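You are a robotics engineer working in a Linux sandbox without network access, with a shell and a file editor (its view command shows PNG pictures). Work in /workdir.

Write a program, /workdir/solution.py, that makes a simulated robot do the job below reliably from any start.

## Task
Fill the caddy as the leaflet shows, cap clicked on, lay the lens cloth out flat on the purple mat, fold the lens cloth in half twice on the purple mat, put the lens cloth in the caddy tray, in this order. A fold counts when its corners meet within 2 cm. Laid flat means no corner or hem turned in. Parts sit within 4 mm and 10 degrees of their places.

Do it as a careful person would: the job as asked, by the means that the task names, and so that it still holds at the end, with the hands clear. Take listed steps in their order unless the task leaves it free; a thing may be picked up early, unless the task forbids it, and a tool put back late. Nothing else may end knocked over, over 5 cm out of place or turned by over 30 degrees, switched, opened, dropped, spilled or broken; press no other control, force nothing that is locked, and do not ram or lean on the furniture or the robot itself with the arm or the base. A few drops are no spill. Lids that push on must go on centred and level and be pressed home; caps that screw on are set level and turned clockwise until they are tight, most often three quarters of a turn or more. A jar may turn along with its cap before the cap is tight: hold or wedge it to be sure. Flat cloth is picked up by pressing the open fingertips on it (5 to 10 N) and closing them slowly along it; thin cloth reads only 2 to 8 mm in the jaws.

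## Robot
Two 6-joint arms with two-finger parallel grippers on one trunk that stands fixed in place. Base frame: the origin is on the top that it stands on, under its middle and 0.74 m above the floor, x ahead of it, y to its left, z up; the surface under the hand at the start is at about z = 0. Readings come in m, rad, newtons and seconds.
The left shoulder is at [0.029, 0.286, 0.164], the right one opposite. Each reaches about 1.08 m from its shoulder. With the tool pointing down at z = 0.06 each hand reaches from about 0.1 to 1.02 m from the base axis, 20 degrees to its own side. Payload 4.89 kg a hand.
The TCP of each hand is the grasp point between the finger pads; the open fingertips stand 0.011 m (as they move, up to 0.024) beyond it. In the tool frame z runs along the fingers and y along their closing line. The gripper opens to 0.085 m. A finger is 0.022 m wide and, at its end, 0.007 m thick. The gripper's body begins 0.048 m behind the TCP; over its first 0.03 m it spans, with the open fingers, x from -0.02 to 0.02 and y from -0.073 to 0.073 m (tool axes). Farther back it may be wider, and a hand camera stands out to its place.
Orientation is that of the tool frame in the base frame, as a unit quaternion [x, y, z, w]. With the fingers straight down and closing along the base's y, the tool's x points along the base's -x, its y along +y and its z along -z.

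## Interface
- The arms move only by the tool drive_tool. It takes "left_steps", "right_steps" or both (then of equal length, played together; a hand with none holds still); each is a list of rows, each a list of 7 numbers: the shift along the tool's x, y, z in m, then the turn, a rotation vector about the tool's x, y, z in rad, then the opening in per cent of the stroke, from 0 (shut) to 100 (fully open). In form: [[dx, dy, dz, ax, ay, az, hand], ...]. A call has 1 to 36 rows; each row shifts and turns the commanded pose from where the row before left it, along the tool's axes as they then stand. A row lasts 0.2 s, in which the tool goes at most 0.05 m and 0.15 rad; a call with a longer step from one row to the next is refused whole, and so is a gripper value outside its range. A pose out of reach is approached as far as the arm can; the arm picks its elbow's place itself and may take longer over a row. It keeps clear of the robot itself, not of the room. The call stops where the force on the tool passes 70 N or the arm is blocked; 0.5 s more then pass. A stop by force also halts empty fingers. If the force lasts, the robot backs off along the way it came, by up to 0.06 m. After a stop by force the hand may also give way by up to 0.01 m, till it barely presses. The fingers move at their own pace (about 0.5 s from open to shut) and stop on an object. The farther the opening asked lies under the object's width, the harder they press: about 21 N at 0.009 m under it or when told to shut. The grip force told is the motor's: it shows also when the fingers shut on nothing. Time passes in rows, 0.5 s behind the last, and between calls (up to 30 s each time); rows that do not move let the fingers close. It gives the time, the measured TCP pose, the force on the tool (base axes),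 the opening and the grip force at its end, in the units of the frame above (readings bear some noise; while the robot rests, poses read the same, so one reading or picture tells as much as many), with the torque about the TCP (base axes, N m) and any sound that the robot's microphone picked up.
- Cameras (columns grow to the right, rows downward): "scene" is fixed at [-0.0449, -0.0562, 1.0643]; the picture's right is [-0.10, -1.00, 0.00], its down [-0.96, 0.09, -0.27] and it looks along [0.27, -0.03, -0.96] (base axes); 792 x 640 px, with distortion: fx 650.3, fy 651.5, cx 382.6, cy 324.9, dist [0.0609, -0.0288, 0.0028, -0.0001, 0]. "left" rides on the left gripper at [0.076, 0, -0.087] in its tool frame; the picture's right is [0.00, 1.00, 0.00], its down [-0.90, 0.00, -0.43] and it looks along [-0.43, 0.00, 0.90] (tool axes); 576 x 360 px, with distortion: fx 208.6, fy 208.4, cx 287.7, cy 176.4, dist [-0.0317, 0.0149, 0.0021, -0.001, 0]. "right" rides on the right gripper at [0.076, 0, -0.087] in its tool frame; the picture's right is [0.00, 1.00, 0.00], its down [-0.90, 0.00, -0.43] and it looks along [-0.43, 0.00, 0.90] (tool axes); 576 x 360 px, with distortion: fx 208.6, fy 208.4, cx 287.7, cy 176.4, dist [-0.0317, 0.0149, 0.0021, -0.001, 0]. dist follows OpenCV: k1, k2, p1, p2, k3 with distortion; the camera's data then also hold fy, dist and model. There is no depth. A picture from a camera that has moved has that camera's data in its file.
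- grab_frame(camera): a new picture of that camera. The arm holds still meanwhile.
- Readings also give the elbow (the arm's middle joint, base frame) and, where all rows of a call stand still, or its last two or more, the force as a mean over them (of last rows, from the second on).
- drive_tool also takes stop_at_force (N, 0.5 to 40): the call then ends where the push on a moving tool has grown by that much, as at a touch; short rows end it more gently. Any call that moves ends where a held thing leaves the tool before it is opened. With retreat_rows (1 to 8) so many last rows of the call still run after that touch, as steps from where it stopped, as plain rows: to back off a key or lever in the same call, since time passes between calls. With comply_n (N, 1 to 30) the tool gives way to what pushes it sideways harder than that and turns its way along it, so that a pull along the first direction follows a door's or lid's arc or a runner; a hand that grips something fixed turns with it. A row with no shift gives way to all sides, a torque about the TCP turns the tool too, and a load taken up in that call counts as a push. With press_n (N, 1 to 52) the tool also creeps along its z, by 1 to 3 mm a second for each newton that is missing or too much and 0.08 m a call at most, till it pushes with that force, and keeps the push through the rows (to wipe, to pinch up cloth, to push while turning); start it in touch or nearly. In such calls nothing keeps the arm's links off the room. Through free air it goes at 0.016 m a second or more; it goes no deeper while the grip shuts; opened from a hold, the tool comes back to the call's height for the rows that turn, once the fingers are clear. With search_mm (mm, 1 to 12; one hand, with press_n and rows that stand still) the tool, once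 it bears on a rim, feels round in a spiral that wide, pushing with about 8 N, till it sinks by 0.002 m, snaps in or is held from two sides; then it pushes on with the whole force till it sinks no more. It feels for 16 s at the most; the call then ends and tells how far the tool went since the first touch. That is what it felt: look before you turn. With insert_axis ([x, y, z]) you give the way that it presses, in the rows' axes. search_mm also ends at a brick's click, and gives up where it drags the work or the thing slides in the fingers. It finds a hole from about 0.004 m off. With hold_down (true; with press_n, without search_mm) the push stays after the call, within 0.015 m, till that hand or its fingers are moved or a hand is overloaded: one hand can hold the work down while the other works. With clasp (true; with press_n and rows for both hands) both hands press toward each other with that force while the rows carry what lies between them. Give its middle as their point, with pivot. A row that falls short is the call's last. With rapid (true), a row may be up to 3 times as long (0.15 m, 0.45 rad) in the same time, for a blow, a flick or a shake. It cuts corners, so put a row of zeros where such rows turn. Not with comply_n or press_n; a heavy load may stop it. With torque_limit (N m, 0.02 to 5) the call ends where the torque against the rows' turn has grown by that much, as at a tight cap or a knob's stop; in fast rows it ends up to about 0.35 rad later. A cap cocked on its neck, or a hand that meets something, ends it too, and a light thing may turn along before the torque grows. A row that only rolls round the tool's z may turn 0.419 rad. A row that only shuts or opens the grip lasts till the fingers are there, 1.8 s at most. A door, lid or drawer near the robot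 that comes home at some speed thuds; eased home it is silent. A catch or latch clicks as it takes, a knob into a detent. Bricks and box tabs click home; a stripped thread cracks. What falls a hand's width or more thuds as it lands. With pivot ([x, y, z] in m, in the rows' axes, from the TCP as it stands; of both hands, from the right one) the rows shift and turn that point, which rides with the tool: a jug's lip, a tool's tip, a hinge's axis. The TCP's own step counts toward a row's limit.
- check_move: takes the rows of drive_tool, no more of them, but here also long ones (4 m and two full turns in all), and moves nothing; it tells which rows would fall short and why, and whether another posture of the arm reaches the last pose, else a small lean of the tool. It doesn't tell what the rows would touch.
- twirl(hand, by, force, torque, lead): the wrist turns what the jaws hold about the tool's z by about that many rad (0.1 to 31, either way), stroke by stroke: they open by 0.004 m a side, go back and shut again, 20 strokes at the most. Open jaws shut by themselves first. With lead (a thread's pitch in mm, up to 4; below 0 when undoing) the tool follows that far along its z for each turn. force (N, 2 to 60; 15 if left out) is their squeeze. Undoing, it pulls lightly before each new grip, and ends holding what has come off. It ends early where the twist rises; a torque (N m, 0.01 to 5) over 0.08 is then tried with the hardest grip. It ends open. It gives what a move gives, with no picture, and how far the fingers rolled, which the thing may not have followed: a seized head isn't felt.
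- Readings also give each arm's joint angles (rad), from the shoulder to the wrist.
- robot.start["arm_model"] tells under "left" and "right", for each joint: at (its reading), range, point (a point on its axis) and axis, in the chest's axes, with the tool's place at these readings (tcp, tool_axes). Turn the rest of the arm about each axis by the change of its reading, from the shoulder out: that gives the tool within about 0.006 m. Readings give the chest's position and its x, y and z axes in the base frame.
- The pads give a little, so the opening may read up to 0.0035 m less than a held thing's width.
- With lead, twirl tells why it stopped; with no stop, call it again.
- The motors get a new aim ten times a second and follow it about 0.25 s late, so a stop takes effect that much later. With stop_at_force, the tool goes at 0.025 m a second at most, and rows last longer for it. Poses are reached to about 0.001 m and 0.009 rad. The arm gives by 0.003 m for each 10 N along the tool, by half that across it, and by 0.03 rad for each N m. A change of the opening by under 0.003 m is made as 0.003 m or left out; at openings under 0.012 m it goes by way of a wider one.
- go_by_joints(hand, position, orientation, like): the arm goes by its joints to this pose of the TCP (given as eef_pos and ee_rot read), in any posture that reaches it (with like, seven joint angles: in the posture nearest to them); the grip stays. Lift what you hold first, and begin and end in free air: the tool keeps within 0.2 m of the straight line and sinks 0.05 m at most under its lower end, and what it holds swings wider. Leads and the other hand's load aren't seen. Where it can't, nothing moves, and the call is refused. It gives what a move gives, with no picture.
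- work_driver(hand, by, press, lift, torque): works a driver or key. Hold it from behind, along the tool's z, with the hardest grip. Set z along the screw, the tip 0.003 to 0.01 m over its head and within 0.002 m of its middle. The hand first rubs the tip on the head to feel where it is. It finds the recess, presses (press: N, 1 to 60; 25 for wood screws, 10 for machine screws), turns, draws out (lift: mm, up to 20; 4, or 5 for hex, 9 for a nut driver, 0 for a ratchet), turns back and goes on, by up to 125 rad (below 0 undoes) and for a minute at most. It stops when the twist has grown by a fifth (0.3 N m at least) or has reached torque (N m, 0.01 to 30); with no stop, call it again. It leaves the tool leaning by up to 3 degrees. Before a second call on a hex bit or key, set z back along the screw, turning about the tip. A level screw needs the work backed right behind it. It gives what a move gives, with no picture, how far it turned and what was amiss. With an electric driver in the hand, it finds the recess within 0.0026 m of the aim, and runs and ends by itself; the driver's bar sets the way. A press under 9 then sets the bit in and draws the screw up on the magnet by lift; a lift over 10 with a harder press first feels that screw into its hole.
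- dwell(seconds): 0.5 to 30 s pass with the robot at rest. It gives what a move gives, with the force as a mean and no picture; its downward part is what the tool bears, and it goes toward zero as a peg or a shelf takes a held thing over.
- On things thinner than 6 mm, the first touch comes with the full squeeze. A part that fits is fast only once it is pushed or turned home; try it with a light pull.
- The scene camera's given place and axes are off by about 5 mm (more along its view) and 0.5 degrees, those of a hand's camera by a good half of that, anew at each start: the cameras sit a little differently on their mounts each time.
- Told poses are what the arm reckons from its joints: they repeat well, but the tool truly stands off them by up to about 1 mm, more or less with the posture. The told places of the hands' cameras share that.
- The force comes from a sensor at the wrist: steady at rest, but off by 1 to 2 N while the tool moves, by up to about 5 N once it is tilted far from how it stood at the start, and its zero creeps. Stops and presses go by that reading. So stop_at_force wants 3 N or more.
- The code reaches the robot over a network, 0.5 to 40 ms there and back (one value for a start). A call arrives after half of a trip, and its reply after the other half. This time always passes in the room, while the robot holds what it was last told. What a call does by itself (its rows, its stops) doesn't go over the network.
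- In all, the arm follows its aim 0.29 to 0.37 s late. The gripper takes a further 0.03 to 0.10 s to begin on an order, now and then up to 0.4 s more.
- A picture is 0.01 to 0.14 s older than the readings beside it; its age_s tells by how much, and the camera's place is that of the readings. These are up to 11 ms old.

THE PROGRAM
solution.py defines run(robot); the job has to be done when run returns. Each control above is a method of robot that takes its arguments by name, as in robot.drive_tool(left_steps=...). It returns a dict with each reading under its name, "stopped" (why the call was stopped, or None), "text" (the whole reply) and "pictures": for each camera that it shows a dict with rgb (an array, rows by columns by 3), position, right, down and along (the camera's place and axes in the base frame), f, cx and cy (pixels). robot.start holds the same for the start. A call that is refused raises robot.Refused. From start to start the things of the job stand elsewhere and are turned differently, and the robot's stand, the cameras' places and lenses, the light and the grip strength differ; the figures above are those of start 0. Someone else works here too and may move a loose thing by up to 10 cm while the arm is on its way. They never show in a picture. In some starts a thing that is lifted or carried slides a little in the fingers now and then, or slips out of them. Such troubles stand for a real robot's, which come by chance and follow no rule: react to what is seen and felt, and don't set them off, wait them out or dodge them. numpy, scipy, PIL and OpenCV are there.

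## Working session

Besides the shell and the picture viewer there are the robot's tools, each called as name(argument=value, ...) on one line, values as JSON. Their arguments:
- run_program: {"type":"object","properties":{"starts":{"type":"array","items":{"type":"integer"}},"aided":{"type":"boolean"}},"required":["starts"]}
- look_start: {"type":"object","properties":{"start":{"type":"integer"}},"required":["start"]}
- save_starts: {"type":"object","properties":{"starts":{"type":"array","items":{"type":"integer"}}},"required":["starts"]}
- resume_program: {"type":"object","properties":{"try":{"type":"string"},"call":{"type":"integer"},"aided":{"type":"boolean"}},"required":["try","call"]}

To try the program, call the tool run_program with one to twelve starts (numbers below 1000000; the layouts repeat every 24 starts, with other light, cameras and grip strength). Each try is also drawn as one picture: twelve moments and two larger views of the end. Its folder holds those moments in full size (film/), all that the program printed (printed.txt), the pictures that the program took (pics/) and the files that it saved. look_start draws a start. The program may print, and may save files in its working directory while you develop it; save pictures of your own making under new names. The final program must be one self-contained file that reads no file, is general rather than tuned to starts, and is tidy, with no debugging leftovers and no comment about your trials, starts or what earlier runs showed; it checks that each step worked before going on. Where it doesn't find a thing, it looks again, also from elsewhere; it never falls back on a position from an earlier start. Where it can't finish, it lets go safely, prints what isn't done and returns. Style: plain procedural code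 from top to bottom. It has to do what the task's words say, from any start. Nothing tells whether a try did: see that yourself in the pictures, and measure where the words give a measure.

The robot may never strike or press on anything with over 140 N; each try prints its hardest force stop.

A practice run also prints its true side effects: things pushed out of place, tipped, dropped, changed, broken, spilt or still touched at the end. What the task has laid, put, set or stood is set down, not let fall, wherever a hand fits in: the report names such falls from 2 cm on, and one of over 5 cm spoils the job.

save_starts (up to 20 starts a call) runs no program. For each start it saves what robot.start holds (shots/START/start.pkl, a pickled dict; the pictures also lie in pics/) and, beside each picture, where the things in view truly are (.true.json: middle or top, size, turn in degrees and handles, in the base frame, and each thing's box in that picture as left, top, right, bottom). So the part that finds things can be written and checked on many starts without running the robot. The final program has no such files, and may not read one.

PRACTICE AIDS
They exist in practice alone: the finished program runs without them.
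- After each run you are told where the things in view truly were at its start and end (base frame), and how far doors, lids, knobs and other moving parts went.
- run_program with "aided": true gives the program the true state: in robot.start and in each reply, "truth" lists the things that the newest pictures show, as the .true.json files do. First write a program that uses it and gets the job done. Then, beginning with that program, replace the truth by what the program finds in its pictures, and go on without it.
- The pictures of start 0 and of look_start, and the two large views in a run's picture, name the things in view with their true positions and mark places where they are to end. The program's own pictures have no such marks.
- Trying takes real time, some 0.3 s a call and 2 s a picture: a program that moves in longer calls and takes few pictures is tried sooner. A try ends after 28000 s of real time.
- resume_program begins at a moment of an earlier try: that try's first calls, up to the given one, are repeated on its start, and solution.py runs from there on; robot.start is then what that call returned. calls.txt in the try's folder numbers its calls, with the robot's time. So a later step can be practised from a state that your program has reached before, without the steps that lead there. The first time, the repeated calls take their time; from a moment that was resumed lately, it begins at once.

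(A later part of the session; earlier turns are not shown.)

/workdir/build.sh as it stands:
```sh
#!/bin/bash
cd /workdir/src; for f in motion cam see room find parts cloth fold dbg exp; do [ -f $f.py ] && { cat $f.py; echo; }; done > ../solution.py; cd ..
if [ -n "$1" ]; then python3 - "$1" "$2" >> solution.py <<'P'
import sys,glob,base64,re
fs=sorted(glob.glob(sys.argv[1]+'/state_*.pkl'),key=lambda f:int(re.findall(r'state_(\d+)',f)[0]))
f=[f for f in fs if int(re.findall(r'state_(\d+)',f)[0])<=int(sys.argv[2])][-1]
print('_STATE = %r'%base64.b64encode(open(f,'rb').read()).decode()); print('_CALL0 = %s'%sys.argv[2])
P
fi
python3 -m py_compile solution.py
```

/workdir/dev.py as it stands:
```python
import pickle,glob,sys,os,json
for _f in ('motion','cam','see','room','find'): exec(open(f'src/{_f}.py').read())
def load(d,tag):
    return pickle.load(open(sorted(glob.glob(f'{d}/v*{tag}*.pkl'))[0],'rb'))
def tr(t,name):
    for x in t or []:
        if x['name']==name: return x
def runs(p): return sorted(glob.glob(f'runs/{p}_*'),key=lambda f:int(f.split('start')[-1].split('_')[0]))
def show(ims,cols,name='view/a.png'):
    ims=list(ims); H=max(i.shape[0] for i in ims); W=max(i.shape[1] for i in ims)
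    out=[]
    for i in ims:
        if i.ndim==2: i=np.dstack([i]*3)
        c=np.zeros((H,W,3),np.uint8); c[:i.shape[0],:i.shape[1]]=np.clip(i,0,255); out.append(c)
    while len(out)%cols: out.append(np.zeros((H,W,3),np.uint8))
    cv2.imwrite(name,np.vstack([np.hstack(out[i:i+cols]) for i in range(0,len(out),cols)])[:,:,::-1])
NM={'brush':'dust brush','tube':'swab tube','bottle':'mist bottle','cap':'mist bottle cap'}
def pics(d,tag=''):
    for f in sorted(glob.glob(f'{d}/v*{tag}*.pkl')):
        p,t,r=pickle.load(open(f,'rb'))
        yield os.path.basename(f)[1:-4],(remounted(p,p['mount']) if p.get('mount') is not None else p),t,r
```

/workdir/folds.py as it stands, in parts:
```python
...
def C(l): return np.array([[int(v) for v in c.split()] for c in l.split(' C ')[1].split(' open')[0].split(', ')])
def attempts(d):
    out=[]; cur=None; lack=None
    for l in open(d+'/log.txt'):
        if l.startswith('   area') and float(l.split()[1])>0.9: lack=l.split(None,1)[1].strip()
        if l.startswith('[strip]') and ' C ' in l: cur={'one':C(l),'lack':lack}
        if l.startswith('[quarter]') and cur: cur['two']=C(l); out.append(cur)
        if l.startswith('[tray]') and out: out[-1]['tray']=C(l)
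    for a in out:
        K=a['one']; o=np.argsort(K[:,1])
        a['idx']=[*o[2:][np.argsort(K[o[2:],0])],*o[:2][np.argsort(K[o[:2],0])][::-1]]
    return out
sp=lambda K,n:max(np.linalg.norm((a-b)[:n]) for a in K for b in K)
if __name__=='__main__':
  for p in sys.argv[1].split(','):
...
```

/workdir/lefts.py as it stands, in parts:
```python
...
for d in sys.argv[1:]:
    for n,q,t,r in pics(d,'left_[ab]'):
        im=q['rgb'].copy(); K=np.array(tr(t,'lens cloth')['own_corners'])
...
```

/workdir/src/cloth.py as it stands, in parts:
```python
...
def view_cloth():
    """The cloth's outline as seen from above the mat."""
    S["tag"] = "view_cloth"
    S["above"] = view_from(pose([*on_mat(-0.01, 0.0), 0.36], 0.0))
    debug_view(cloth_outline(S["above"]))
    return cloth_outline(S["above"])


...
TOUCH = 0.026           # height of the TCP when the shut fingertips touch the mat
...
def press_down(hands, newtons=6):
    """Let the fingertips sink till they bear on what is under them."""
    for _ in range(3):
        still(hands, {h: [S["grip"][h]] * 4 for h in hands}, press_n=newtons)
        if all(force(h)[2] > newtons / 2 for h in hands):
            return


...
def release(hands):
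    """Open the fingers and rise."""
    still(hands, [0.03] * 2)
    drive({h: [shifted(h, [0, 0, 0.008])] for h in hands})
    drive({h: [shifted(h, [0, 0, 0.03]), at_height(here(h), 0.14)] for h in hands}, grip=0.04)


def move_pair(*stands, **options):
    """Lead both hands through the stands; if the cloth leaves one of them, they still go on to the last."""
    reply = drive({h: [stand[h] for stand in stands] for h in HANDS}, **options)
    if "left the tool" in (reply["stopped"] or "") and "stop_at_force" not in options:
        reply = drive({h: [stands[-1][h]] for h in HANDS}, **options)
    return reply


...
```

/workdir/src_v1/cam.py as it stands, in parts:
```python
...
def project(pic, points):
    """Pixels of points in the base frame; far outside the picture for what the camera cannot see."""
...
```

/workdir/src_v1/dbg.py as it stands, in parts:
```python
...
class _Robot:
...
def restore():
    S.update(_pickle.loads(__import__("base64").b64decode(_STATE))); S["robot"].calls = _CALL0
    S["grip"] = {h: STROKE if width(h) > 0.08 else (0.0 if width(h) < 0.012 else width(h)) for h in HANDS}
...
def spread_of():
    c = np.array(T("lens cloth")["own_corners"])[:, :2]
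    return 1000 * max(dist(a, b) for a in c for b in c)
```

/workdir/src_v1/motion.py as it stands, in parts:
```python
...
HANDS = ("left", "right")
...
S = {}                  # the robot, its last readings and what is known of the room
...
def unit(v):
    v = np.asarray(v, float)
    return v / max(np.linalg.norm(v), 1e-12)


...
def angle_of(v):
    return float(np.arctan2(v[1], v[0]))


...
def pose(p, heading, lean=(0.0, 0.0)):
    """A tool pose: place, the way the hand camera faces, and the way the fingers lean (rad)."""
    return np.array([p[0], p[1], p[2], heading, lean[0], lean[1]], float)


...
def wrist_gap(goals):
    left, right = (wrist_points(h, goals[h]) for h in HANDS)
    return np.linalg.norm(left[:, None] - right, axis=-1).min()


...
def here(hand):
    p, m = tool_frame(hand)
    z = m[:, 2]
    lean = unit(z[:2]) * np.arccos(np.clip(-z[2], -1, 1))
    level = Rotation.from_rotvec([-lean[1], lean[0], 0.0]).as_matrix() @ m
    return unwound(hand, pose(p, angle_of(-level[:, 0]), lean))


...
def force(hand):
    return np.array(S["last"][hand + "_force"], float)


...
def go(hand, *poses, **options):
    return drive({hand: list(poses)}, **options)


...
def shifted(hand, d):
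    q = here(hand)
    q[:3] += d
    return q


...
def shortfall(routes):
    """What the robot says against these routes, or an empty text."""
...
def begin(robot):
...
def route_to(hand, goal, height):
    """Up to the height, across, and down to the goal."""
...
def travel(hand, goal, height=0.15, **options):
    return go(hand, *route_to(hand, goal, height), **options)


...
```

run_program(starts=[115,116,117,118,119,120,122,123,124,125], aided=false)

```text
start 115: the program ran to its end; ended at 603 s after 314 calls; force stops 0; side effects: none; picture: runs/071_start115/film.png
truly, at the start (base frame, m): dust brush middle [0.118, 0.187, 0.007], turned 9.0 degrees; swab tube middle [0.32, 0.17, 0.036], turned 148.0 degrees; mist bottle middle [0.549, 0.225, 0.05], turned 96.0 degrees; mist bottle cap middle [0.267, 0.285, 0.013], turned -67.0 degrees; lens cloth middle [-0.029, 0.253, 0.019], its own corners [[0.06, 0.197, 0.001], [0.061, 0.273, 0.013], [-0.104, 0.279, -0.012], [-0.083, 0.165, 0.001]], 26% lying open; purple mat top [0.33, -0.04, 0.002], turned -90.0 degrees; caddy tray top [0.272, -0.332, 0.004], turned -90.0 degrees; leaflet middle [0.597, -0.407, 0.133], turned -89.0 degrees; thumb nut middle [0.435, 0.44, 0.009], turned -90.0 degrees; top pad middle [0.37, 0.415, 0.006], turned -90.0 degrees; thumb nut middle [0.435, 0.492, 0.009], turned -90.0 degrees; cleaning caddy middle [0.3, -0.332, 0.01], turned -90.0 degrees; thumb nut middle [0.435, 0.544, 0.009], turned -90.0 degrees; pressure plate middle [0.245, 0.43, 0.02], turned -90.0 degrees; new screen middle [0.37, 0.558, 0.01], turned -90.0 degrees; leaflet middle [0.586, 0.63, 0.133], turned -90.0 degrees
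truly, at the end (base frame, m): dust brush middle [0.394, -0.333, 0.022], turned -90.0 degrees; swab tube middle [0.393, -0.407, 0.04], turned 88.0 degrees; mist bottle middle [0.394, -0.256, 0.054], turned 51.0 degrees; mist bottle cap middle [0.394, -0.256, 0.094], turned -126.0 degrees; lens cloth middle [0.269, -0.345, 0.01], its own corners [[0.337, -0.277, 0.011], [0.327, -0.278, 0.005], [0.331, -0.311, 0.007], [0.335, -0.287, 0.017]], 26% lying open; purple mat top [0.33, -0.04, 0.002], turned -90.0 degrees; caddy tray top [0.272, -0.332, 0.004], turned -90.0 degrees; cleaning caddy middle [0.3, -0.332, 0.01], turned -90.0 degrees; leaflet middle [0.597, -0.407, 0.133], turned -89.0 degrees
The caddy is filled, and the lens cloth lies folded in its tray.

start 116: the program ran to its end; ended at 475 s after 249 calls; force stops 0; side effects: none; picture: runs/071_start116/film.png
truly, at the start (base frame, m): dust brush middle [0.376, 0.227, 0.007], turned -121.0 degrees; swab tube middle [0.375, 0.336, 0.036], turned -82.0 degrees; mist bottle middle [0.572, 0.298, 0.05], turned -53.0 degrees; mist bottle cap middle [0.307, 0.245, 0.013], turned -147.0 degrees; lens cloth middle [0.031, 0.256, 0.015], its own corners [[0.122, 0.234, 0.005], [0.088, 0.313, 0.023], [-0.06, 0.265, -0.046], [0.019, 0.153, 0.001]], 25% lying open; purple mat top [0.38, 0.01, 0.002], turned -90.0 degrees; caddy tray top [0.322, -0.282, 0.004], turned -90.0 degrees; leaflet middle [0.646, -0.321, 0.133], turned -89.0 degrees; cleaning caddy middle [0.35, -0.282, 0.01], turned -90.0 degrees; top pad middle [0.42, 0.465, 0.006], turned -90.0 degrees; thumb nut middle [0.485, 0.49, 0.009], turned -90.0 degrees; thumb nut middle [0.485, 0.542, 0.009], turned -90.0 degrees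; pressure plate middle [0.295, 0.48, 0.02], turned -90.0 degrees; thumb nut middle [0.485, 0.594, 0.009], turned -90.0 degrees
truly, at the end (base frame, m): dust brush middle [0.445, -0.282, 0.022], turned -91.0 degrees; swab tube middle [0.445, -0.357, 0.04], turned -142.0 degrees; mist bottle middle [0.444, -0.207, 0.054], turned 173.0 degrees; mist bottle cap middle [0.444, -0.207, 0.094], turned 152.0 degrees; lens cloth middle [0.322, -0.288, 0.01], its own corners [[0.388, -0.221, 0.008], [0.383, -0.216, 0.008], [0.39, -0.227, 0.014], [0.381, -0.226, 0.005]], 27% lying open; purple mat top [0.38, 0.01, 0.002], turned -90.0 degrees; caddy tray top [0.322, -0.282, 0.004], turned -90.0 degrees; cleaning caddy middle [0.35, -0.282, 0.01], turned -90.0 degrees; leaflet middle [0.646, -0.321, 0.133], turned -89.0 degrees
The caddy is filled, and the lens cloth lies folded in its tray.

start 117: the program ran to its end; ended at 1488 s after 789 calls; force stops 0; side effects: none; picture: runs/071_start117/film.png
truly, at the start (base frame, m): dust brush middle [0.44, 0.226, 0.007], turned -168.0 degrees; swab tube middle [0.162, 0.272, 0.036], turned -132.0 degrees; mist bottle middle [0.261, 0.211, 0.05], turned -100.0 degrees; mist bottle cap middle [0.331, 0.323, 0.013], turned -149.0 degrees; lens cloth middle [0.01, 0.251, 0.013], its own corners [[0.117, 0.228, 0.001], [0.09, 0.299, 0.009], [-0.059, 0.305, -0.069], [-0.014, 0.141, 0.001]], 26% lying open; purple mat top [0.38, 0.01, 0.002], turned -90.0 degrees; caddy tray top [0.322, -0.282, 0.004], turned -90.0 degrees; leaflet middle [0.639, -0.349, 0.133], turned -91.0 degrees; thumb nut middle [0.485, 0.49, 0.009], turned -90.0 degrees; top pad middle [0.42, 0.465, 0.006], turned -90.0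 degrees; thumb nut middle [0.485, 0.542, 0.009], turned -90.0 degrees; cleaning caddy middle [0.35, -0.282, 0.01], turned -90.0 degrees; thumb nut middle [0.485, 0.594, 0.009], turned -90.0 degrees; leaflet middle [0.637, 0.68, 0.133], turned -90.0 degrees; new screen middle [0.42, 0.608, 0.01], turned -90.0 degrees; thumb nut middle [0.485, 0.646, 0.009], turned -90.0 degrees
truly, at the end (base frame, m): dust brush middle [0.444, -0.284, 0.022], turned -91.0 degrees; swab tube middle [0.445, -0.357, 0.04], turned 153.0 degrees; mist bottle middle [0.445, -0.207, 0.054], turned -155.0 degrees; mist bottle cap middle [0.445, -0.207, 0.094], turned 151.0 degrees; lens cloth middle [0.324, -0.287, 0.009], its own corners [[0.389, -0.229, 0.005], [0.382, -0.227, 0.02], [0.392, -0.217, 0.011], [0.385, -0.22, 0.005]], 26% lying open; purple mat top [0.38, 0.01, 0.002], turned -90.0 degrees; caddy tray top [0.322, -0.282, 0.004], turned -90.0 degrees; cleaning caddy middle [0.35, -0.282, 0.01], turned -90.0 degrees; leaflet middle [0.639, -0.349, 0.133], turned -91.0 degrees
The caddy is filled, and the lens cloth lies folded in its tray.

start 118: the program ran to its end; ended at 540 s after 280 calls; force stops 0; side effects: none; picture: runs/071_start118/film.png
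truly, at the start (base frame, m): dust brush middle [0.579, 0.037, 0.007], turned 24.0 degrees; swab tube middle [0.263, 0.242, 0.036], turned -68.0 degrees; mist bottle middle [0.355, 0.227, 0.05], turned -18.0 degrees; mist bottle cap middle [0.301, 0.172, 0.013], turned -91.0 degrees; lens cloth middle [-0.017, 0.222, 0.019], its own corners [[0.069, 0.181, 0.011], [0.06, 0.261, 0.013], [-0.069, 0.207, 0.001], [-0.043, 0.114, 0.001]], 23% lying open; purple mat top [0.33, -0.04, 0.002], turned -90.0 degrees; caddy tray top [0.272, -0.332, 0.004], turned -90.0 degrees; leaflet middle [0.595, -0.4, 0.133], turned -90.0 degrees; cleaning caddy middle [0.3, -0.332, 0.01], turned -90.0 degrees; thumb nut middle [0.435, 0.44, 0.009], turned -90.0 degrees; top pad middle [0.37, 0.415, 0.006], turned -90.0 degrees; thumb nut middle [0.435, 0.492, 0.009], turned -90.0 degrees
truly, at the end (base frame, m): dust brush middle [0.394, -0.334, 0.022], turned -90.0 degrees; swab tube middle [0.394, -0.406, 0.04], turned -128.0 degrees; mist bottle middle [0.394, -0.256, 0.054], turned -79.0 degrees; mist bottle cap middle [0.394, -0.256, 0.094], turned -149.0 degrees; lens cloth middle [0.279, -0.336, 0.009], its own corners [[0.352, -0.274, 0.009], [0.344, -0.275, 0.005], [0.346, -0.282, 0.005], [0.347, -0.275, 0.013]], 26% lying open; purple mat top [0.33, -0.04, 0.002], turned -90.0 degrees; caddy tray top [0.272, -0.332, 0.004], turned -90.0 degrees; cleaning caddy middle [0.3, -0.332, 0.01], turned -90.0 degrees; leaflet middle [0.595, -0.4, 0.133], turned -90.0 degrees
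The caddy is filled, and the lens cloth lies folded in its tray.

start 119: the program ran to its end; ended at 850 s after 450 calls; force stops 0; side effects: none; picture: runs/071_start119/film.png
truly, at the start (base frame, m): dust brush middle [0.355, 0.248, 0.007], turned 11.0 degrees; swab tube middle [0.207, 0.269, 0.036], turned 143.0 degrees; mist bottle middle [0.496, 0.237, 0.05], turned -105.0 degrees; lens cloth middle [0.029, 0.191, 0.017], its own corners [[0.113, 0.158, 0.001], [0.106, 0.235, 0.013], [-0.036, 0.191, 0.001], [0.008, 0.082, 0.001]], 25% lying open; purple mat top [0.38, -0.04, 0.002], turned -90.0 degrees; caddy tray top [0.322, -0.332, 0.004], turned -90.0 degrees; leaflet middle [0.645, -0.4, 0.133], turned -90.0 degrees; cleaning caddy middle [0.35, -0.332, 0.01], turned -90.0 degrees; thumb nut middle [0.485, 0.44, 0.009], turned -90.0 degrees; leaflet middle [0.637, 0.63, 0.133], turned -90.0 degrees; thumb nut middle [0.485, 0.492, 0.009], turned -90.0 degrees; top pad middle [0.42, 0.415, 0.006], turned -90.0 degrees; thumb nut middle [0.485, 0.544, 0.009], turned -90.0 degrees; thumb nut middle [0.485, 0.596, 0.009], turned -90.0 degrees; new screen middle [0.42, 0.558, 0.01], turned -90.0 degrees
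truly, at the end (base frame, m): dust brush middle [0.444, -0.336, 0.022], turned -90.0 degrees; swab tube middle [0.445, -0.408, 0.04], turned 82.0 degrees; mist bottle middle [0.446, -0.257, 0.054], turned -151.0 degrees; mist bottle cap middle [0.446, -0.257, 0.094], turned -124.0 degrees; lens cloth middle [0.325, -0.33, 0.011], its own corners [[0.393, -0.263, 0.005], [0.374, -0.27, 0.007], [0.39, -0.265, 0.016], [0.389, -0.262, 0.007]], 26% lying open; purple mat top [0.38, -0.04, 0.002], turned -90.0 degrees; caddy tray top [0.323, -0.332, 0.004], turned -90.0 degrees; cleaning caddy middle [0.351, -0.332, 0.01], turned -90.0 degrees; leaflet middle [0.645, -0.4, 0.133], turned -90.0 degrees
The caddy is filled, and the lens cloth lies folded in its tray.

start 120: the program ran to its end; ended at 563 s after 267 calls; force stops 0; side effects: none; picture: runs/071_start120/film.png
truly, at the start (base frame, m): swab tube middle [0.405, 0.244, 0.036], turned -176.0 degrees; mist bottle middle [0.513, 0.146, 0.05], turned 71.0 degrees; mist bottle cap middle [0.371, 0.2, 0.013], turned 46.0 degrees; lens cloth middle [0.011, 0.238, 0.018], its own corners [[0.106, 0.191, 0.001], [0.103, 0.261, 0.008], [-0.064, 0.255, 0.001], [-0.033, 0.135, 0.001]], 28% lying open; purple mat top [0.33, -0.04, 0.002], turned -90.0 degrees; caddy tray top [0.272, -0.332, 0.004], turned -90.0 degrees; leaflet middle [0.592, -0.363, 0.133], turned -90.0 degrees; cleaning caddy middle [0.3, -0.332, 0.01], turned -90.0 degrees; thumb nut middle [0.435, 0.44, 0.009], turned -90.0 degrees; thumb nut middle [0.435, 0.492, 0.009], turned -90.0 degrees; top pad middle [0.37, 0.415, 0.006], turned -90.0 degrees; leaflet middle [0.587, 0.63, 0.133], turned -90.0 degrees;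 thumb nut middle [0.435, 0.544, 0.009], turned -90.0 degrees; thumb nut middle [0.435, 0.596, 0.009], turned -90.0 degrees; new screen middle [0.37, 0.558, 0.01], turned -90.0 degrees
truly, at the end (base frame, m): dust brush middle [0.393, -0.332, 0.022], turned -91.0 degrees; swab tube middle [0.391, -0.406, 0.04], turned 139.0 degrees; mist bottle middle [0.393, -0.257, 0.054], turned 28.0 degrees; mist bottle cap middle [0.393, -0.257, 0.094], turned 1.0 degrees; lens cloth middle [0.273, -0.333, 0.01], its own corners [[0.338, -0.264, 0.009], [0.332, -0.274, 0.005], [0.338, -0.272, 0.016], [0.337, -0.265, 0.015]], 26% lying open; purple mat top [0.33, -0.04, 0.002], turned -90.0 degrees; caddy tray top [0.27, -0.331, 0.004], turned -91.0 degrees; cleaning caddy middle [0.298, -0.331, 0.01], turned -91.0 degrees; leaflet middle [0.592, -0.363, 0.133], turned -90.0 degrees
The caddy is filled, and the lens cloth lies folded in its tray.

start 122: the program ran to its end; ended at 634 s after 365 calls; force stops 0; side effects: none; picture: runs/071_start122/film.png
truly, at the start (base frame, m): dust brush middle [0.478, 0.125, 0.007], turned -103.0 degrees; swab tube middle [0.363, 0.123, 0.036], turned -16.0 degrees; mist bottle cap middle [0.121, 0.098, 0.013], turned -102.0 degrees; lens cloth middle [0.107, 0.122, 0.018], its own corners [[0.199, 0.079, 0.02], [0.19, 0.163, 0.011], [0.039, 0.117, 0.001], [0.062, 0.02, 0.001]], 25% lying open; purple mat top [0.38, -0.09, 0.002], turned -90.0 degrees; caddy tray top [0.322, -0.382, 0.004], turned -90.0 degrees; leaflet middle [0.647, -0.423, 0.133], turned -89.0 degrees; cleaning caddy middle [0.35, -0.382, 0.01], turned -90.0 degrees; thumb nut middle [0.485, 0.39, 0.009], turned -90.0 degrees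; top pad middle [0.42, 0.365, 0.006], turned -90.0 degrees; thumb nut middle [0.485, 0.442, 0.009], turned -90.0 degrees
truly, at the end (base frame, m): dust brush middle [0.446, -0.385, 0.022], turned -90.0 degrees; swab tube middle [0.445, -0.458, 0.04], turned -31.0 degrees; mist bottle middle [0.445, -0.308, 0.054], turned 155.0 degrees; mist bottle cap middle [0.445, -0.308, 0.094], turned -149.0 degrees; lens cloth middle [0.326, -0.386, 0.01], its own corners [[0.393, -0.357, 0.007], [0.386, -0.327, 0.021], [0.394, -0.32, 0.005], [0.395, -0.328, 0.005]], 26% lying open; purple mat top [0.38, -0.09, 0.002], turned -90.0 degrees; caddy tray top [0.322, -0.382, 0.004], turned -90.0 degrees; cleaning caddy middle [0.35, -0.382, 0.01], turned -90.0 degrees; leaflet middle [0.647, -0.423, 0.133], turned -89.0 degrees
The caddy is filled, and the lens cloth lies folded in its tray.

start 123: the program ran to its end; ended at 630 s after 329 calls; force stops 0; side effects: none; picture: runs/071_start123/film.png
truly, at the start (base frame, m): dust brush middle [0.438, 0.175, 0.007], turned -121.0 degrees; swab tube middle [0.224, 0.145, 0.036], turned 155.0 degrees; mist bottle middle [0.3, 0.14, 0.05], turned 97.0 degrees; mist bottle cap middle [0.162, 0.276, 0.013], turned -120.0 degrees; lens cloth middle [0.086, 0.16, 0.017], its own corners [[0.177, 0.115, 0.001], [0.164, 0.2, 0.015], [0.027, 0.153, 0.001], [0.049, 0.06, 0.001]], 26% lying open; purple mat top [0.38, -0.09, 0.002], turned -90.0 degrees; caddy tray top [0.322, -0.382, 0.004], turned -90.0 degrees; leaflet middle [0.645, -0.45, 0.133], turned -90.0 degrees; cleaning caddy middle [0.35, -0.382, 0.01], turned -90.0 degrees; thumb nut middle [0.485, 0.39, 0.009], turned -90.0 degrees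; top pad middle [0.42, 0.365, 0.006], turned -90.0 degrees; thumb nut middle [0.485, 0.442, 0.009], turned -90.0 degrees
truly, at the end (base frame, m): dust brush middle [0.446, -0.386, 0.022], turned -91.0 degrees; swab tube middle [0.446, -0.459, 0.04], turned 124.0 degrees; mist bottle middle [0.448, -0.31, 0.054], turned 40.0 degrees; mist bottle cap middle [0.448, -0.31, 0.094], turned 154.0 degrees; lens cloth middle [0.328, -0.38, 0.01], its own corners [[0.404, -0.321, 0.005], [0.372, -0.334, 0.007], [0.397, -0.32, 0.016], [0.4, -0.32, 0.014]], 26% lying open; purple mat top [0.38, -0.09, 0.002], turned -90.0 degrees; caddy tray top [0.325, -0.383, 0.004], turned -91.0 degrees; cleaning caddy middle [0.353, -0.383, 0.01], turned -91.0 degrees; leaflet middle [0.645, -0.45, 0.133], turned -90.0 degrees
The caddy is filled, and the lens cloth lies folded in its tray.

start 124: the program ran to its end; ended at 414 s after 224 calls; force stops 0; side effects: none; picture: runs/071_start124/film.png
truly, at the start (base frame, m): dust brush middle [0.309, 0.276, 0.007], turned -20.0 degrees; swab tube middle [0.421, 0.169, 0.036], turned 30.0 degrees; mist bottle middle [0.323, 0.208, 0.05], turned 117.0 degrees; mist bottle cap middle [0.106, 0.075, 0.013], turned 49.0 degrees; lens cloth middle [0.071, 0.216, 0.016], its own corners [[0.171, 0.173, 0.001], [0.157, 0.248, 0.02], [0.004, 0.217, 0.001], [0.045, 0.117, 0.001]], 27% lying open; purple mat top [0.33, -0.04, 0.002], turned -90.0 degrees; caddy tray top [0.272, -0.332, 0.004], turned -90.0 degrees; leaflet middle [0.586, -0.383, 0.133], turned -92.0 degrees; cleaning caddy middle [0.3, -0.332, 0.01], turned -90.0 degrees; thumb nut middle [0.435, 0.44, 0.009], turned -90.0 degrees
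truly, at the end (base frame, m): dust brush middle [0.395, -0.333, 0.022], turned -91.0 degrees; swab tube middle [0.394, -0.407, 0.04], turned -12.0 degrees; mist bottle middle [0.393, -0.256, 0.054], turned 63.0 degrees; mist bottle cap middle [0.393, -0.256, 0.094], turned -35.0 degrees; lens cloth middle [0.267, -0.336, 0.008], its own corners [[0.33, -0.266, 0.005], [0.329, -0.276, 0.005], [0.324, -0.264, 0.01], [0.331, -0.264, 0.008]], 26% lying open; purple mat top [0.33, -0.04, 0.002], turned -90.0 degrees; caddy tray top [0.272, -0.332, 0.004], turned -90.0 degrees; cleaning caddy middle [0.3, -0.332, 0.01], turned -90.0 degrees; leaflet middle [0.586, -0.383, 0.133], turned -92.0 degrees
The caddy is filled, and the lens cloth lies folded in its tray.

start 125: the program ran to its end; ended at 945 s after 474 calls; force stops 0; side effects: none; picture: runs/071_start125/film.png
truly, at the start (base frame, m): dust brush middle [0.311, 0.162, 0.008], turned 91.0 degrees; swab tube middle [0.373, 0.241, 0.036], turned 28.0 degrees; mist bottle middle [0.139, 0.137, 0.05], turned 118.0 degrees; mist bottle cap middle [0.219, 0.161, 0.013], turned 87.0 degrees; lens cloth middle [-0.007, 0.251, 0.017], its own corners [[0.071, 0.194, 0.012], [0.081, 0.267, 0.008], [-0.08, 0.273, 0.001], [-0.062, 0.154, 0.001]], 25% lying open; caddy tray top [0.272, -0.332, 0.004], turned -90.0 degrees; leaflet middle [0.594, -0.406, 0.133], turned -90.0 degrees; cleaning caddy middle [0.3, -0.332, 0.01], turned -90.0 degrees; thumb nut middle [0.435, 0.44, 0.009], turned -90.0 degrees; top pad middle [0.37, 0.415, 0.006], turned -90.0 degrees; thumb nut middle [0.435, 0.492, 0.009], turned -90.0 degrees
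truly, at the end (base frame, m): dust brush middle [0.393, -0.332, 0.023], turned -90.0 degrees; swab tube middle [0.393, -0.407, 0.04], turned -32.0 degrees; mist bottle middle [0.394, -0.257, 0.054], turned 44.0 degrees; mist bottle cap middle [0.394, -0.257, 0.094], turned 27.0 degrees; lens cloth middle [0.273, -0.333, 0.01], its own corners [[0.342, -0.27, 0.026], [0.336, -0.267, 0.016], [0.334, -0.281, 0.01], [0.332, -0.268, 0.024]], 27% lying open; purple mat top [0.33, -0.04, 0.002], turned -90.0 degrees; caddy tray top [0.272, -0.332, 0.004], turned -90.0 degrees; cleaning caddy middle [0.3, -0.332, 0.01], turned -90.0 degrees; leaflet middle [0.594, -0.406, 0.133], turned -90.0 degrees
The caddy is filled, and the lens cloth lies folded in its tray.
```

```bash
cd /workdir; for s in 115 119 122 123; do echo $s; grep -c . runs/071_start$s/calls.txt; tail -32 runs/071_start$s/calls.txt | cut -c1-110 | head -3; done
cat > src/exp.py <<'E'
def corners(tag):
    K = 1000 * np.array(T("lens cloth")["own_corners"])[S["idx"]]
    return "%-6s" % tag + " | ".join("%3.0f %3.0f" % tuple(k[:2]) for k in (K - K[1])[[0, 2, 3]]) + " z" + " ".join("%2.0f" % z for z in K[:, 2]) + " <%.0f>" % spread_of() + " L+ %.0f %.0f" % tuple(K[1, :2]) + " F " + " ".join("%.0f" % f for h in HANDS for f in force(h))
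def run(robot):
    begin(_Robot(robot)); restore(); S["cloth_log"] = True
    S["idx"] = [3, 2, 0, 1]
    a = {h: here(h) for h in HANDS}
    def stand(back, z):
        return {h: q + [0, back - 0.17, z - 0.17, 0, 0, 0] for h, q in a.items()}
    move_pair(stand(0.17, 0.15), stand(0.02, 0.05), stand(0.0, TOUCH + 0.005), step=0.015); print(corners("old"))
    release(["left"]); print(corners("rel"))
    corner = np.array([a["left"][0] + 0.002, here("right")[1] + 0.124])
    out = unit(corner - here("right")[:2])
    q = pose([*(corner - 0.047 * out), TOUCH + 0.008], angle_of(out) - np.pi / 2)
    print(shortfall({"left": route_to("left", q, 0.14)}), wrist_gap({"left": q, "right": here("right")}))
    travel("left", q, 0.14, grip=0.028)
    press_down(["left"], 4); print(corners("press"))
    for k in range(3):
        move_pair({h: shifted(h, [*(-0.018 * out), 0.0]) for h in HANDS}, step=0.006, press_n=4); print(corners("drag"))
    go("left", shifted("left", [0, 0, 0.008]), shifted("left", [0, 0, 0.05]))
    release(["right"]); print(corners("end"))
    view_cloth()
E
./build.sh runs/051_start85 233
```

```text
115
314
283 525.6 s drive_tool
284 527.6 s drive_tool
285 529.5 s drive_tool
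119
450
419 774.0 s drive_tool
420 775.4 s drive_tool
421 781.2 s drive_tool
122
365
334 553.1 s drive_tool
335 554.5 s drive_tool
336 560.3 s drive_tool
123
329
298 556.5 s drive_tool
299 558.0 s drive_tool
300 563.8 s drive_tool
```

resume_program(try="runs/051_start85", call=233, aided=true)

```text
start 85: the program ran to its end; ended at 480 s after 16 calls; force stops 0; side effects: none; picture: runs/072_start85/film.png
truly, at the start (base frame, m): dust brush middle [0.601, 0.299, 0.007], turned 33.0 degrees; swab tube middle [0.399, 0.284, 0.036], turned 16.0 degrees; mist bottle middle [0.251, 0.243, 0.05], turned 100.0 degrees; mist bottle cap middle [0.323, 0.232, 0.013], turned 168.0 degrees; lens cloth middle [0.09, 0.184, 0.017], its own corners [[0.184, 0.16, 0.006], [0.163, 0.239, 0.011], [0.002, 0.163, 0.001], [0.094, 0.082, 0.001]], 26% lying open; purple mat top [0.38, 0.01, 0.002], turned -90.0 degrees; caddy tray top [0.322, -0.282, 0.004], turned -90.0 degrees; leaflet middle [0.637, 0.68, 0.133], turned -90.0 degrees; thumb nut middle [0.485, 0.49, 0.009], turned -90.0 degrees; thumb nut middle [0.485, 0.542, 0.009], turned -90.0 degrees; thumb nut middle [0.485, 0.594, 0.009], turned -90.0 degrees; leaflet middle [0.645, -0.35, 0.133], turned -90.0 degrees; thumb nut middle [0.485, 0.646, 0.009], turned -90.0 degrees; top pad middle [0.42, 0.465, 0.006], turned -90.0 degrees; new screen middle [0.42, 0.608, 0.01], turned -90.0 degrees; cleaning caddy middle [0.35, -0.282, 0.01], turned -90.0 degrees
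truly, at the end (base frame, m): dust brush middle [0.445, -0.283, 0.022], turned -90.0 degrees; swab tube middle [0.444, -0.356, 0.04], turned -44.0 degrees; mist bottle middle [0.444, -0.206, 0.054], turned 43.0 degrees; mist bottle cap middle [0.444, -0.206, 0.094], turned 100.0 degrees; lens cloth middle [0.32, 0.024, 0.008], its own corners [[0.392, 0.092, 0.003], [0.384, 0.061, 0.004], [0.379, 0.085, 0.012], [0.385, 0.084, 0.008]], 25% lying open; purple mat top [0.38, 0.01, 0.002], turned -90.0 degrees; caddy tray top [0.322, -0.282, 0.004], turned -90.0 degrees; top pad middle [0.42, 0.465, 0.006], turned -90.0 degrees; thumb nut middle [0.485, 0.49, 0.009], turned -90.0 degrees; thumb nut middle [0.485, 0.542, 0.009], turned -90.0 degrees; pressure plate middle [0.295, 0.48, 0.02], turned -90.0 degrees; thumb nut middle [0.485, 0.594, 0.009], turned -90.0 degrees; new screen middle [0.42, 0.608, 0.01], turned -90.0 degrees; thumb nut middle [0.485, 0.646, 0.009], turned -90.0 degrees; leaflet middle [0.637, 0.68, 0.133], turned -90.0 degrees; press base middle [0.3, 0.68, 0.035], turned -90.0 degrees
old     6  -1 |   5   0 |  -4 -38 z 5  6  3  5 <39> L+ 410 126 F -2 5 8 0 0 2
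rel     5  -2 |   5  -2 |  -5 -39 z 5  6  3  5 <39> L+ 411 126 F -1 1 -0 -0 0 2
 0.131399322503741
press   4  -2 |   4  -2 |  -5 -39 z 5  6  3  4 <39> L+ 412 126 F -2 0 5 -0 -0 2
drag    9   3 |  14  11 |   8 -21 z 7 15  6  4 <33> L+ 398 107 F 1 2 4 2 2 3
drag   12   5 |  20  17 |  14 -13 z 9 18  6  4 <31> L+ 384 91 F 1 0 3 4 5 6
drag   11   5 |  20  18 |  14 -12 z 9 18  5  4 <31> L+ 373 78 F 1 1 4 5 6 7
end     6  -1 |  13   7 |   5 -24 z 8 12  3  4 <32> L+ 379 85 F -1 -1 -0 -0 0 -1
```

```bash
cd /workdir; cat > skims.py <<'E'
exec(open('dev.py').read())
from folds import C,sp
def passes(p):
  for d in runs(p):
    P=list(pics(d,'left_[ab]')); idx=None; n=0; last=''
    for l in open(d+'/log.txt'):
        tag=l[1:l.find(']')] if l.startswith('[') else ''
        if ' C ' not in l: continue
        if tag=='strip':
            K=C(l); o=np.argsort(K[:,1]); idx=[*o[2:][np.argsort(K[o[2:],0])],*o[:2][np.argsort(K[o[:2],0])][::-1]]
        if tag=='held': k=0
        if tag=='hang2': cur=dict(id=d.split('start')[-1]+l.split()[1],k=k,hang=C(l)[idx],y=int(l.split(' l ')[1].split()[1])); k+=1
        if tag in('skim_a','skim_b'): cur[tag[-1]]=C(l)[idx]; cur['p'+tag[-1]]=P[n]; n+=1
        if tag=='laid2': cur['laid']=C(l)[idx]; yield cur
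if __name__=='__main__':
    A=list(passes('069')); pickle.dump(A,open('/tmp/pass.pkl','wb')); ims=[]
    for c in A:
        if c['k']: continue
        f=lambda K:' '.join('%3d'%v for v in (K-K[1])[[2,3],:2].ravel())
        print(c['id'],'hang',*['%3d/%2d'%(h[1]-c['y'],h[2]) for h in c['hang']],'|a',f(c['a']),'|b',f(c['b']),'|l',f(c['laid']),'<%d>'%sp(c['laid'],2))
        for t in 'ab':
            n,q,tt,r=c['p'+t]; K=np.array(tr(tt,'lens cloth')['own_corners'])
            big=cv2.resize(q['rgb'][70:215,165:325],None,fx=1.5,fy=1.5,interpolation=cv2.INTER_CUBIC)
            for k in K:
                u=(project(q,k)-[165,70])*1.5; cv2.circle(big,(int(u[0]),int(u[1])),1,(255,0,0),-1)
            cv2.putText(big,c['id']+t,(5,15),0,0.5,(255,255,255),1); ims.append(big)
    show(ims,6)
E
python3 skims.py
```

```text
103#250 hang  33/31   7/21  -3/20 -21/34 |a  -6  -8  -5 -51 |b  -5  -4  -4 -38 |l  -2   0  -3 -11 <11>
104#199 hang  20/28  22/25  -4/29  -4/31 |a -26 -29 -24 -30 |b -19 -25 -26 -18 |l -21   2 -28   1 <28>
104#354 hang  17/26  17/22 -20/23 -24/28 |a   0 -13 -11 -31 |b   1  -8 -10 -25 |l   9   1  -1  -4 <16>
105#247 hang  31/30 -57/ 3 -94/ 8   1/30 |a   1 -38  90 -13 |b   4 -43  92 -34 |l  53 -19 147 -57 <166>
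105#438 hang   6/42   2/39 -29/25 -43/28 |a -66  -9 -97 -23 |b -70   3 -85 -15 |l -74  15 -87  14 <88>
106#210 hang  17/30  14/22 -11/20 -11/25 |a  -1  -3 -15 -32 |b  -3  -2 -17 -17 |l   3  -1  -6  -8 <13>
106#370 hang  31/27  14/21   1/22  -6/21 |a  -7  -8 -18 -25 |b  -7  -7 -15 -20 |l  -8  -1 -15  -1 <22>
107#255 hang  29/29  23/21 -16/23 -14/26 |a  -9  -6 -13 -33 |b -10  -6 -11 -29 |l  -6  -1  -5 -10 <17>
108#235 hang  19/27  20/26  -1/19  -7/24 |a   2  -5   3 -36 |b  -2  -3   2 -27 |l  -1   3  -1  -1 <7>
109#257 hang  22/31  18/21  -8/21 -17/23 |a  -3  -7 -13 -29 |b  -4  -6  -6 -25 |l  -2  -2  -1 -15 <15>
110#249 hang  16/36  18/19  -9/21 -25/32 |a -16  -8  -5 -50 |b -19  -5  -6 -31 |l -15  -1  -6  -8 <16>
110#427 hang  31/29  41/35  -6/18  -7/31 |a   0 -17  -2 -41 |b  -2  -3  -1 -25 |l   3   8   3  -3 <15>
111#277 hang  24/27  13/15 -12/16  -9/21 |a   0  -5   0 -42 |b   0  -5   2 -29 |l   3  -2   2  -7 <7>
112#225 hang  25/27  30/25   0/22 -20/26 |a  -4 -10 -16 -41 |b  -2  -9 -17 -23 |l   3  -1 -10  -4 <13>
113#204 hang  18/24  15/20 -12/18  -7/25 |a  -8  -5 -14 -29 |b  -9  -6  -9 -28 |l  -3   0  -3  -9 <9>
114#226 hang  22/28  19/22 -13/20 -15/28 |a  -1 -12 -13 -39 |b  -1  -4 -11 -22 |l   9   0  -2  -9 <16>
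114#363 hang  33/34  -3/18  -3/21 -25/30 |a  -5 -11  -7 -49 |b  -6 -10  -4 -30 |l  -3  -3   1 -12 <12>
```

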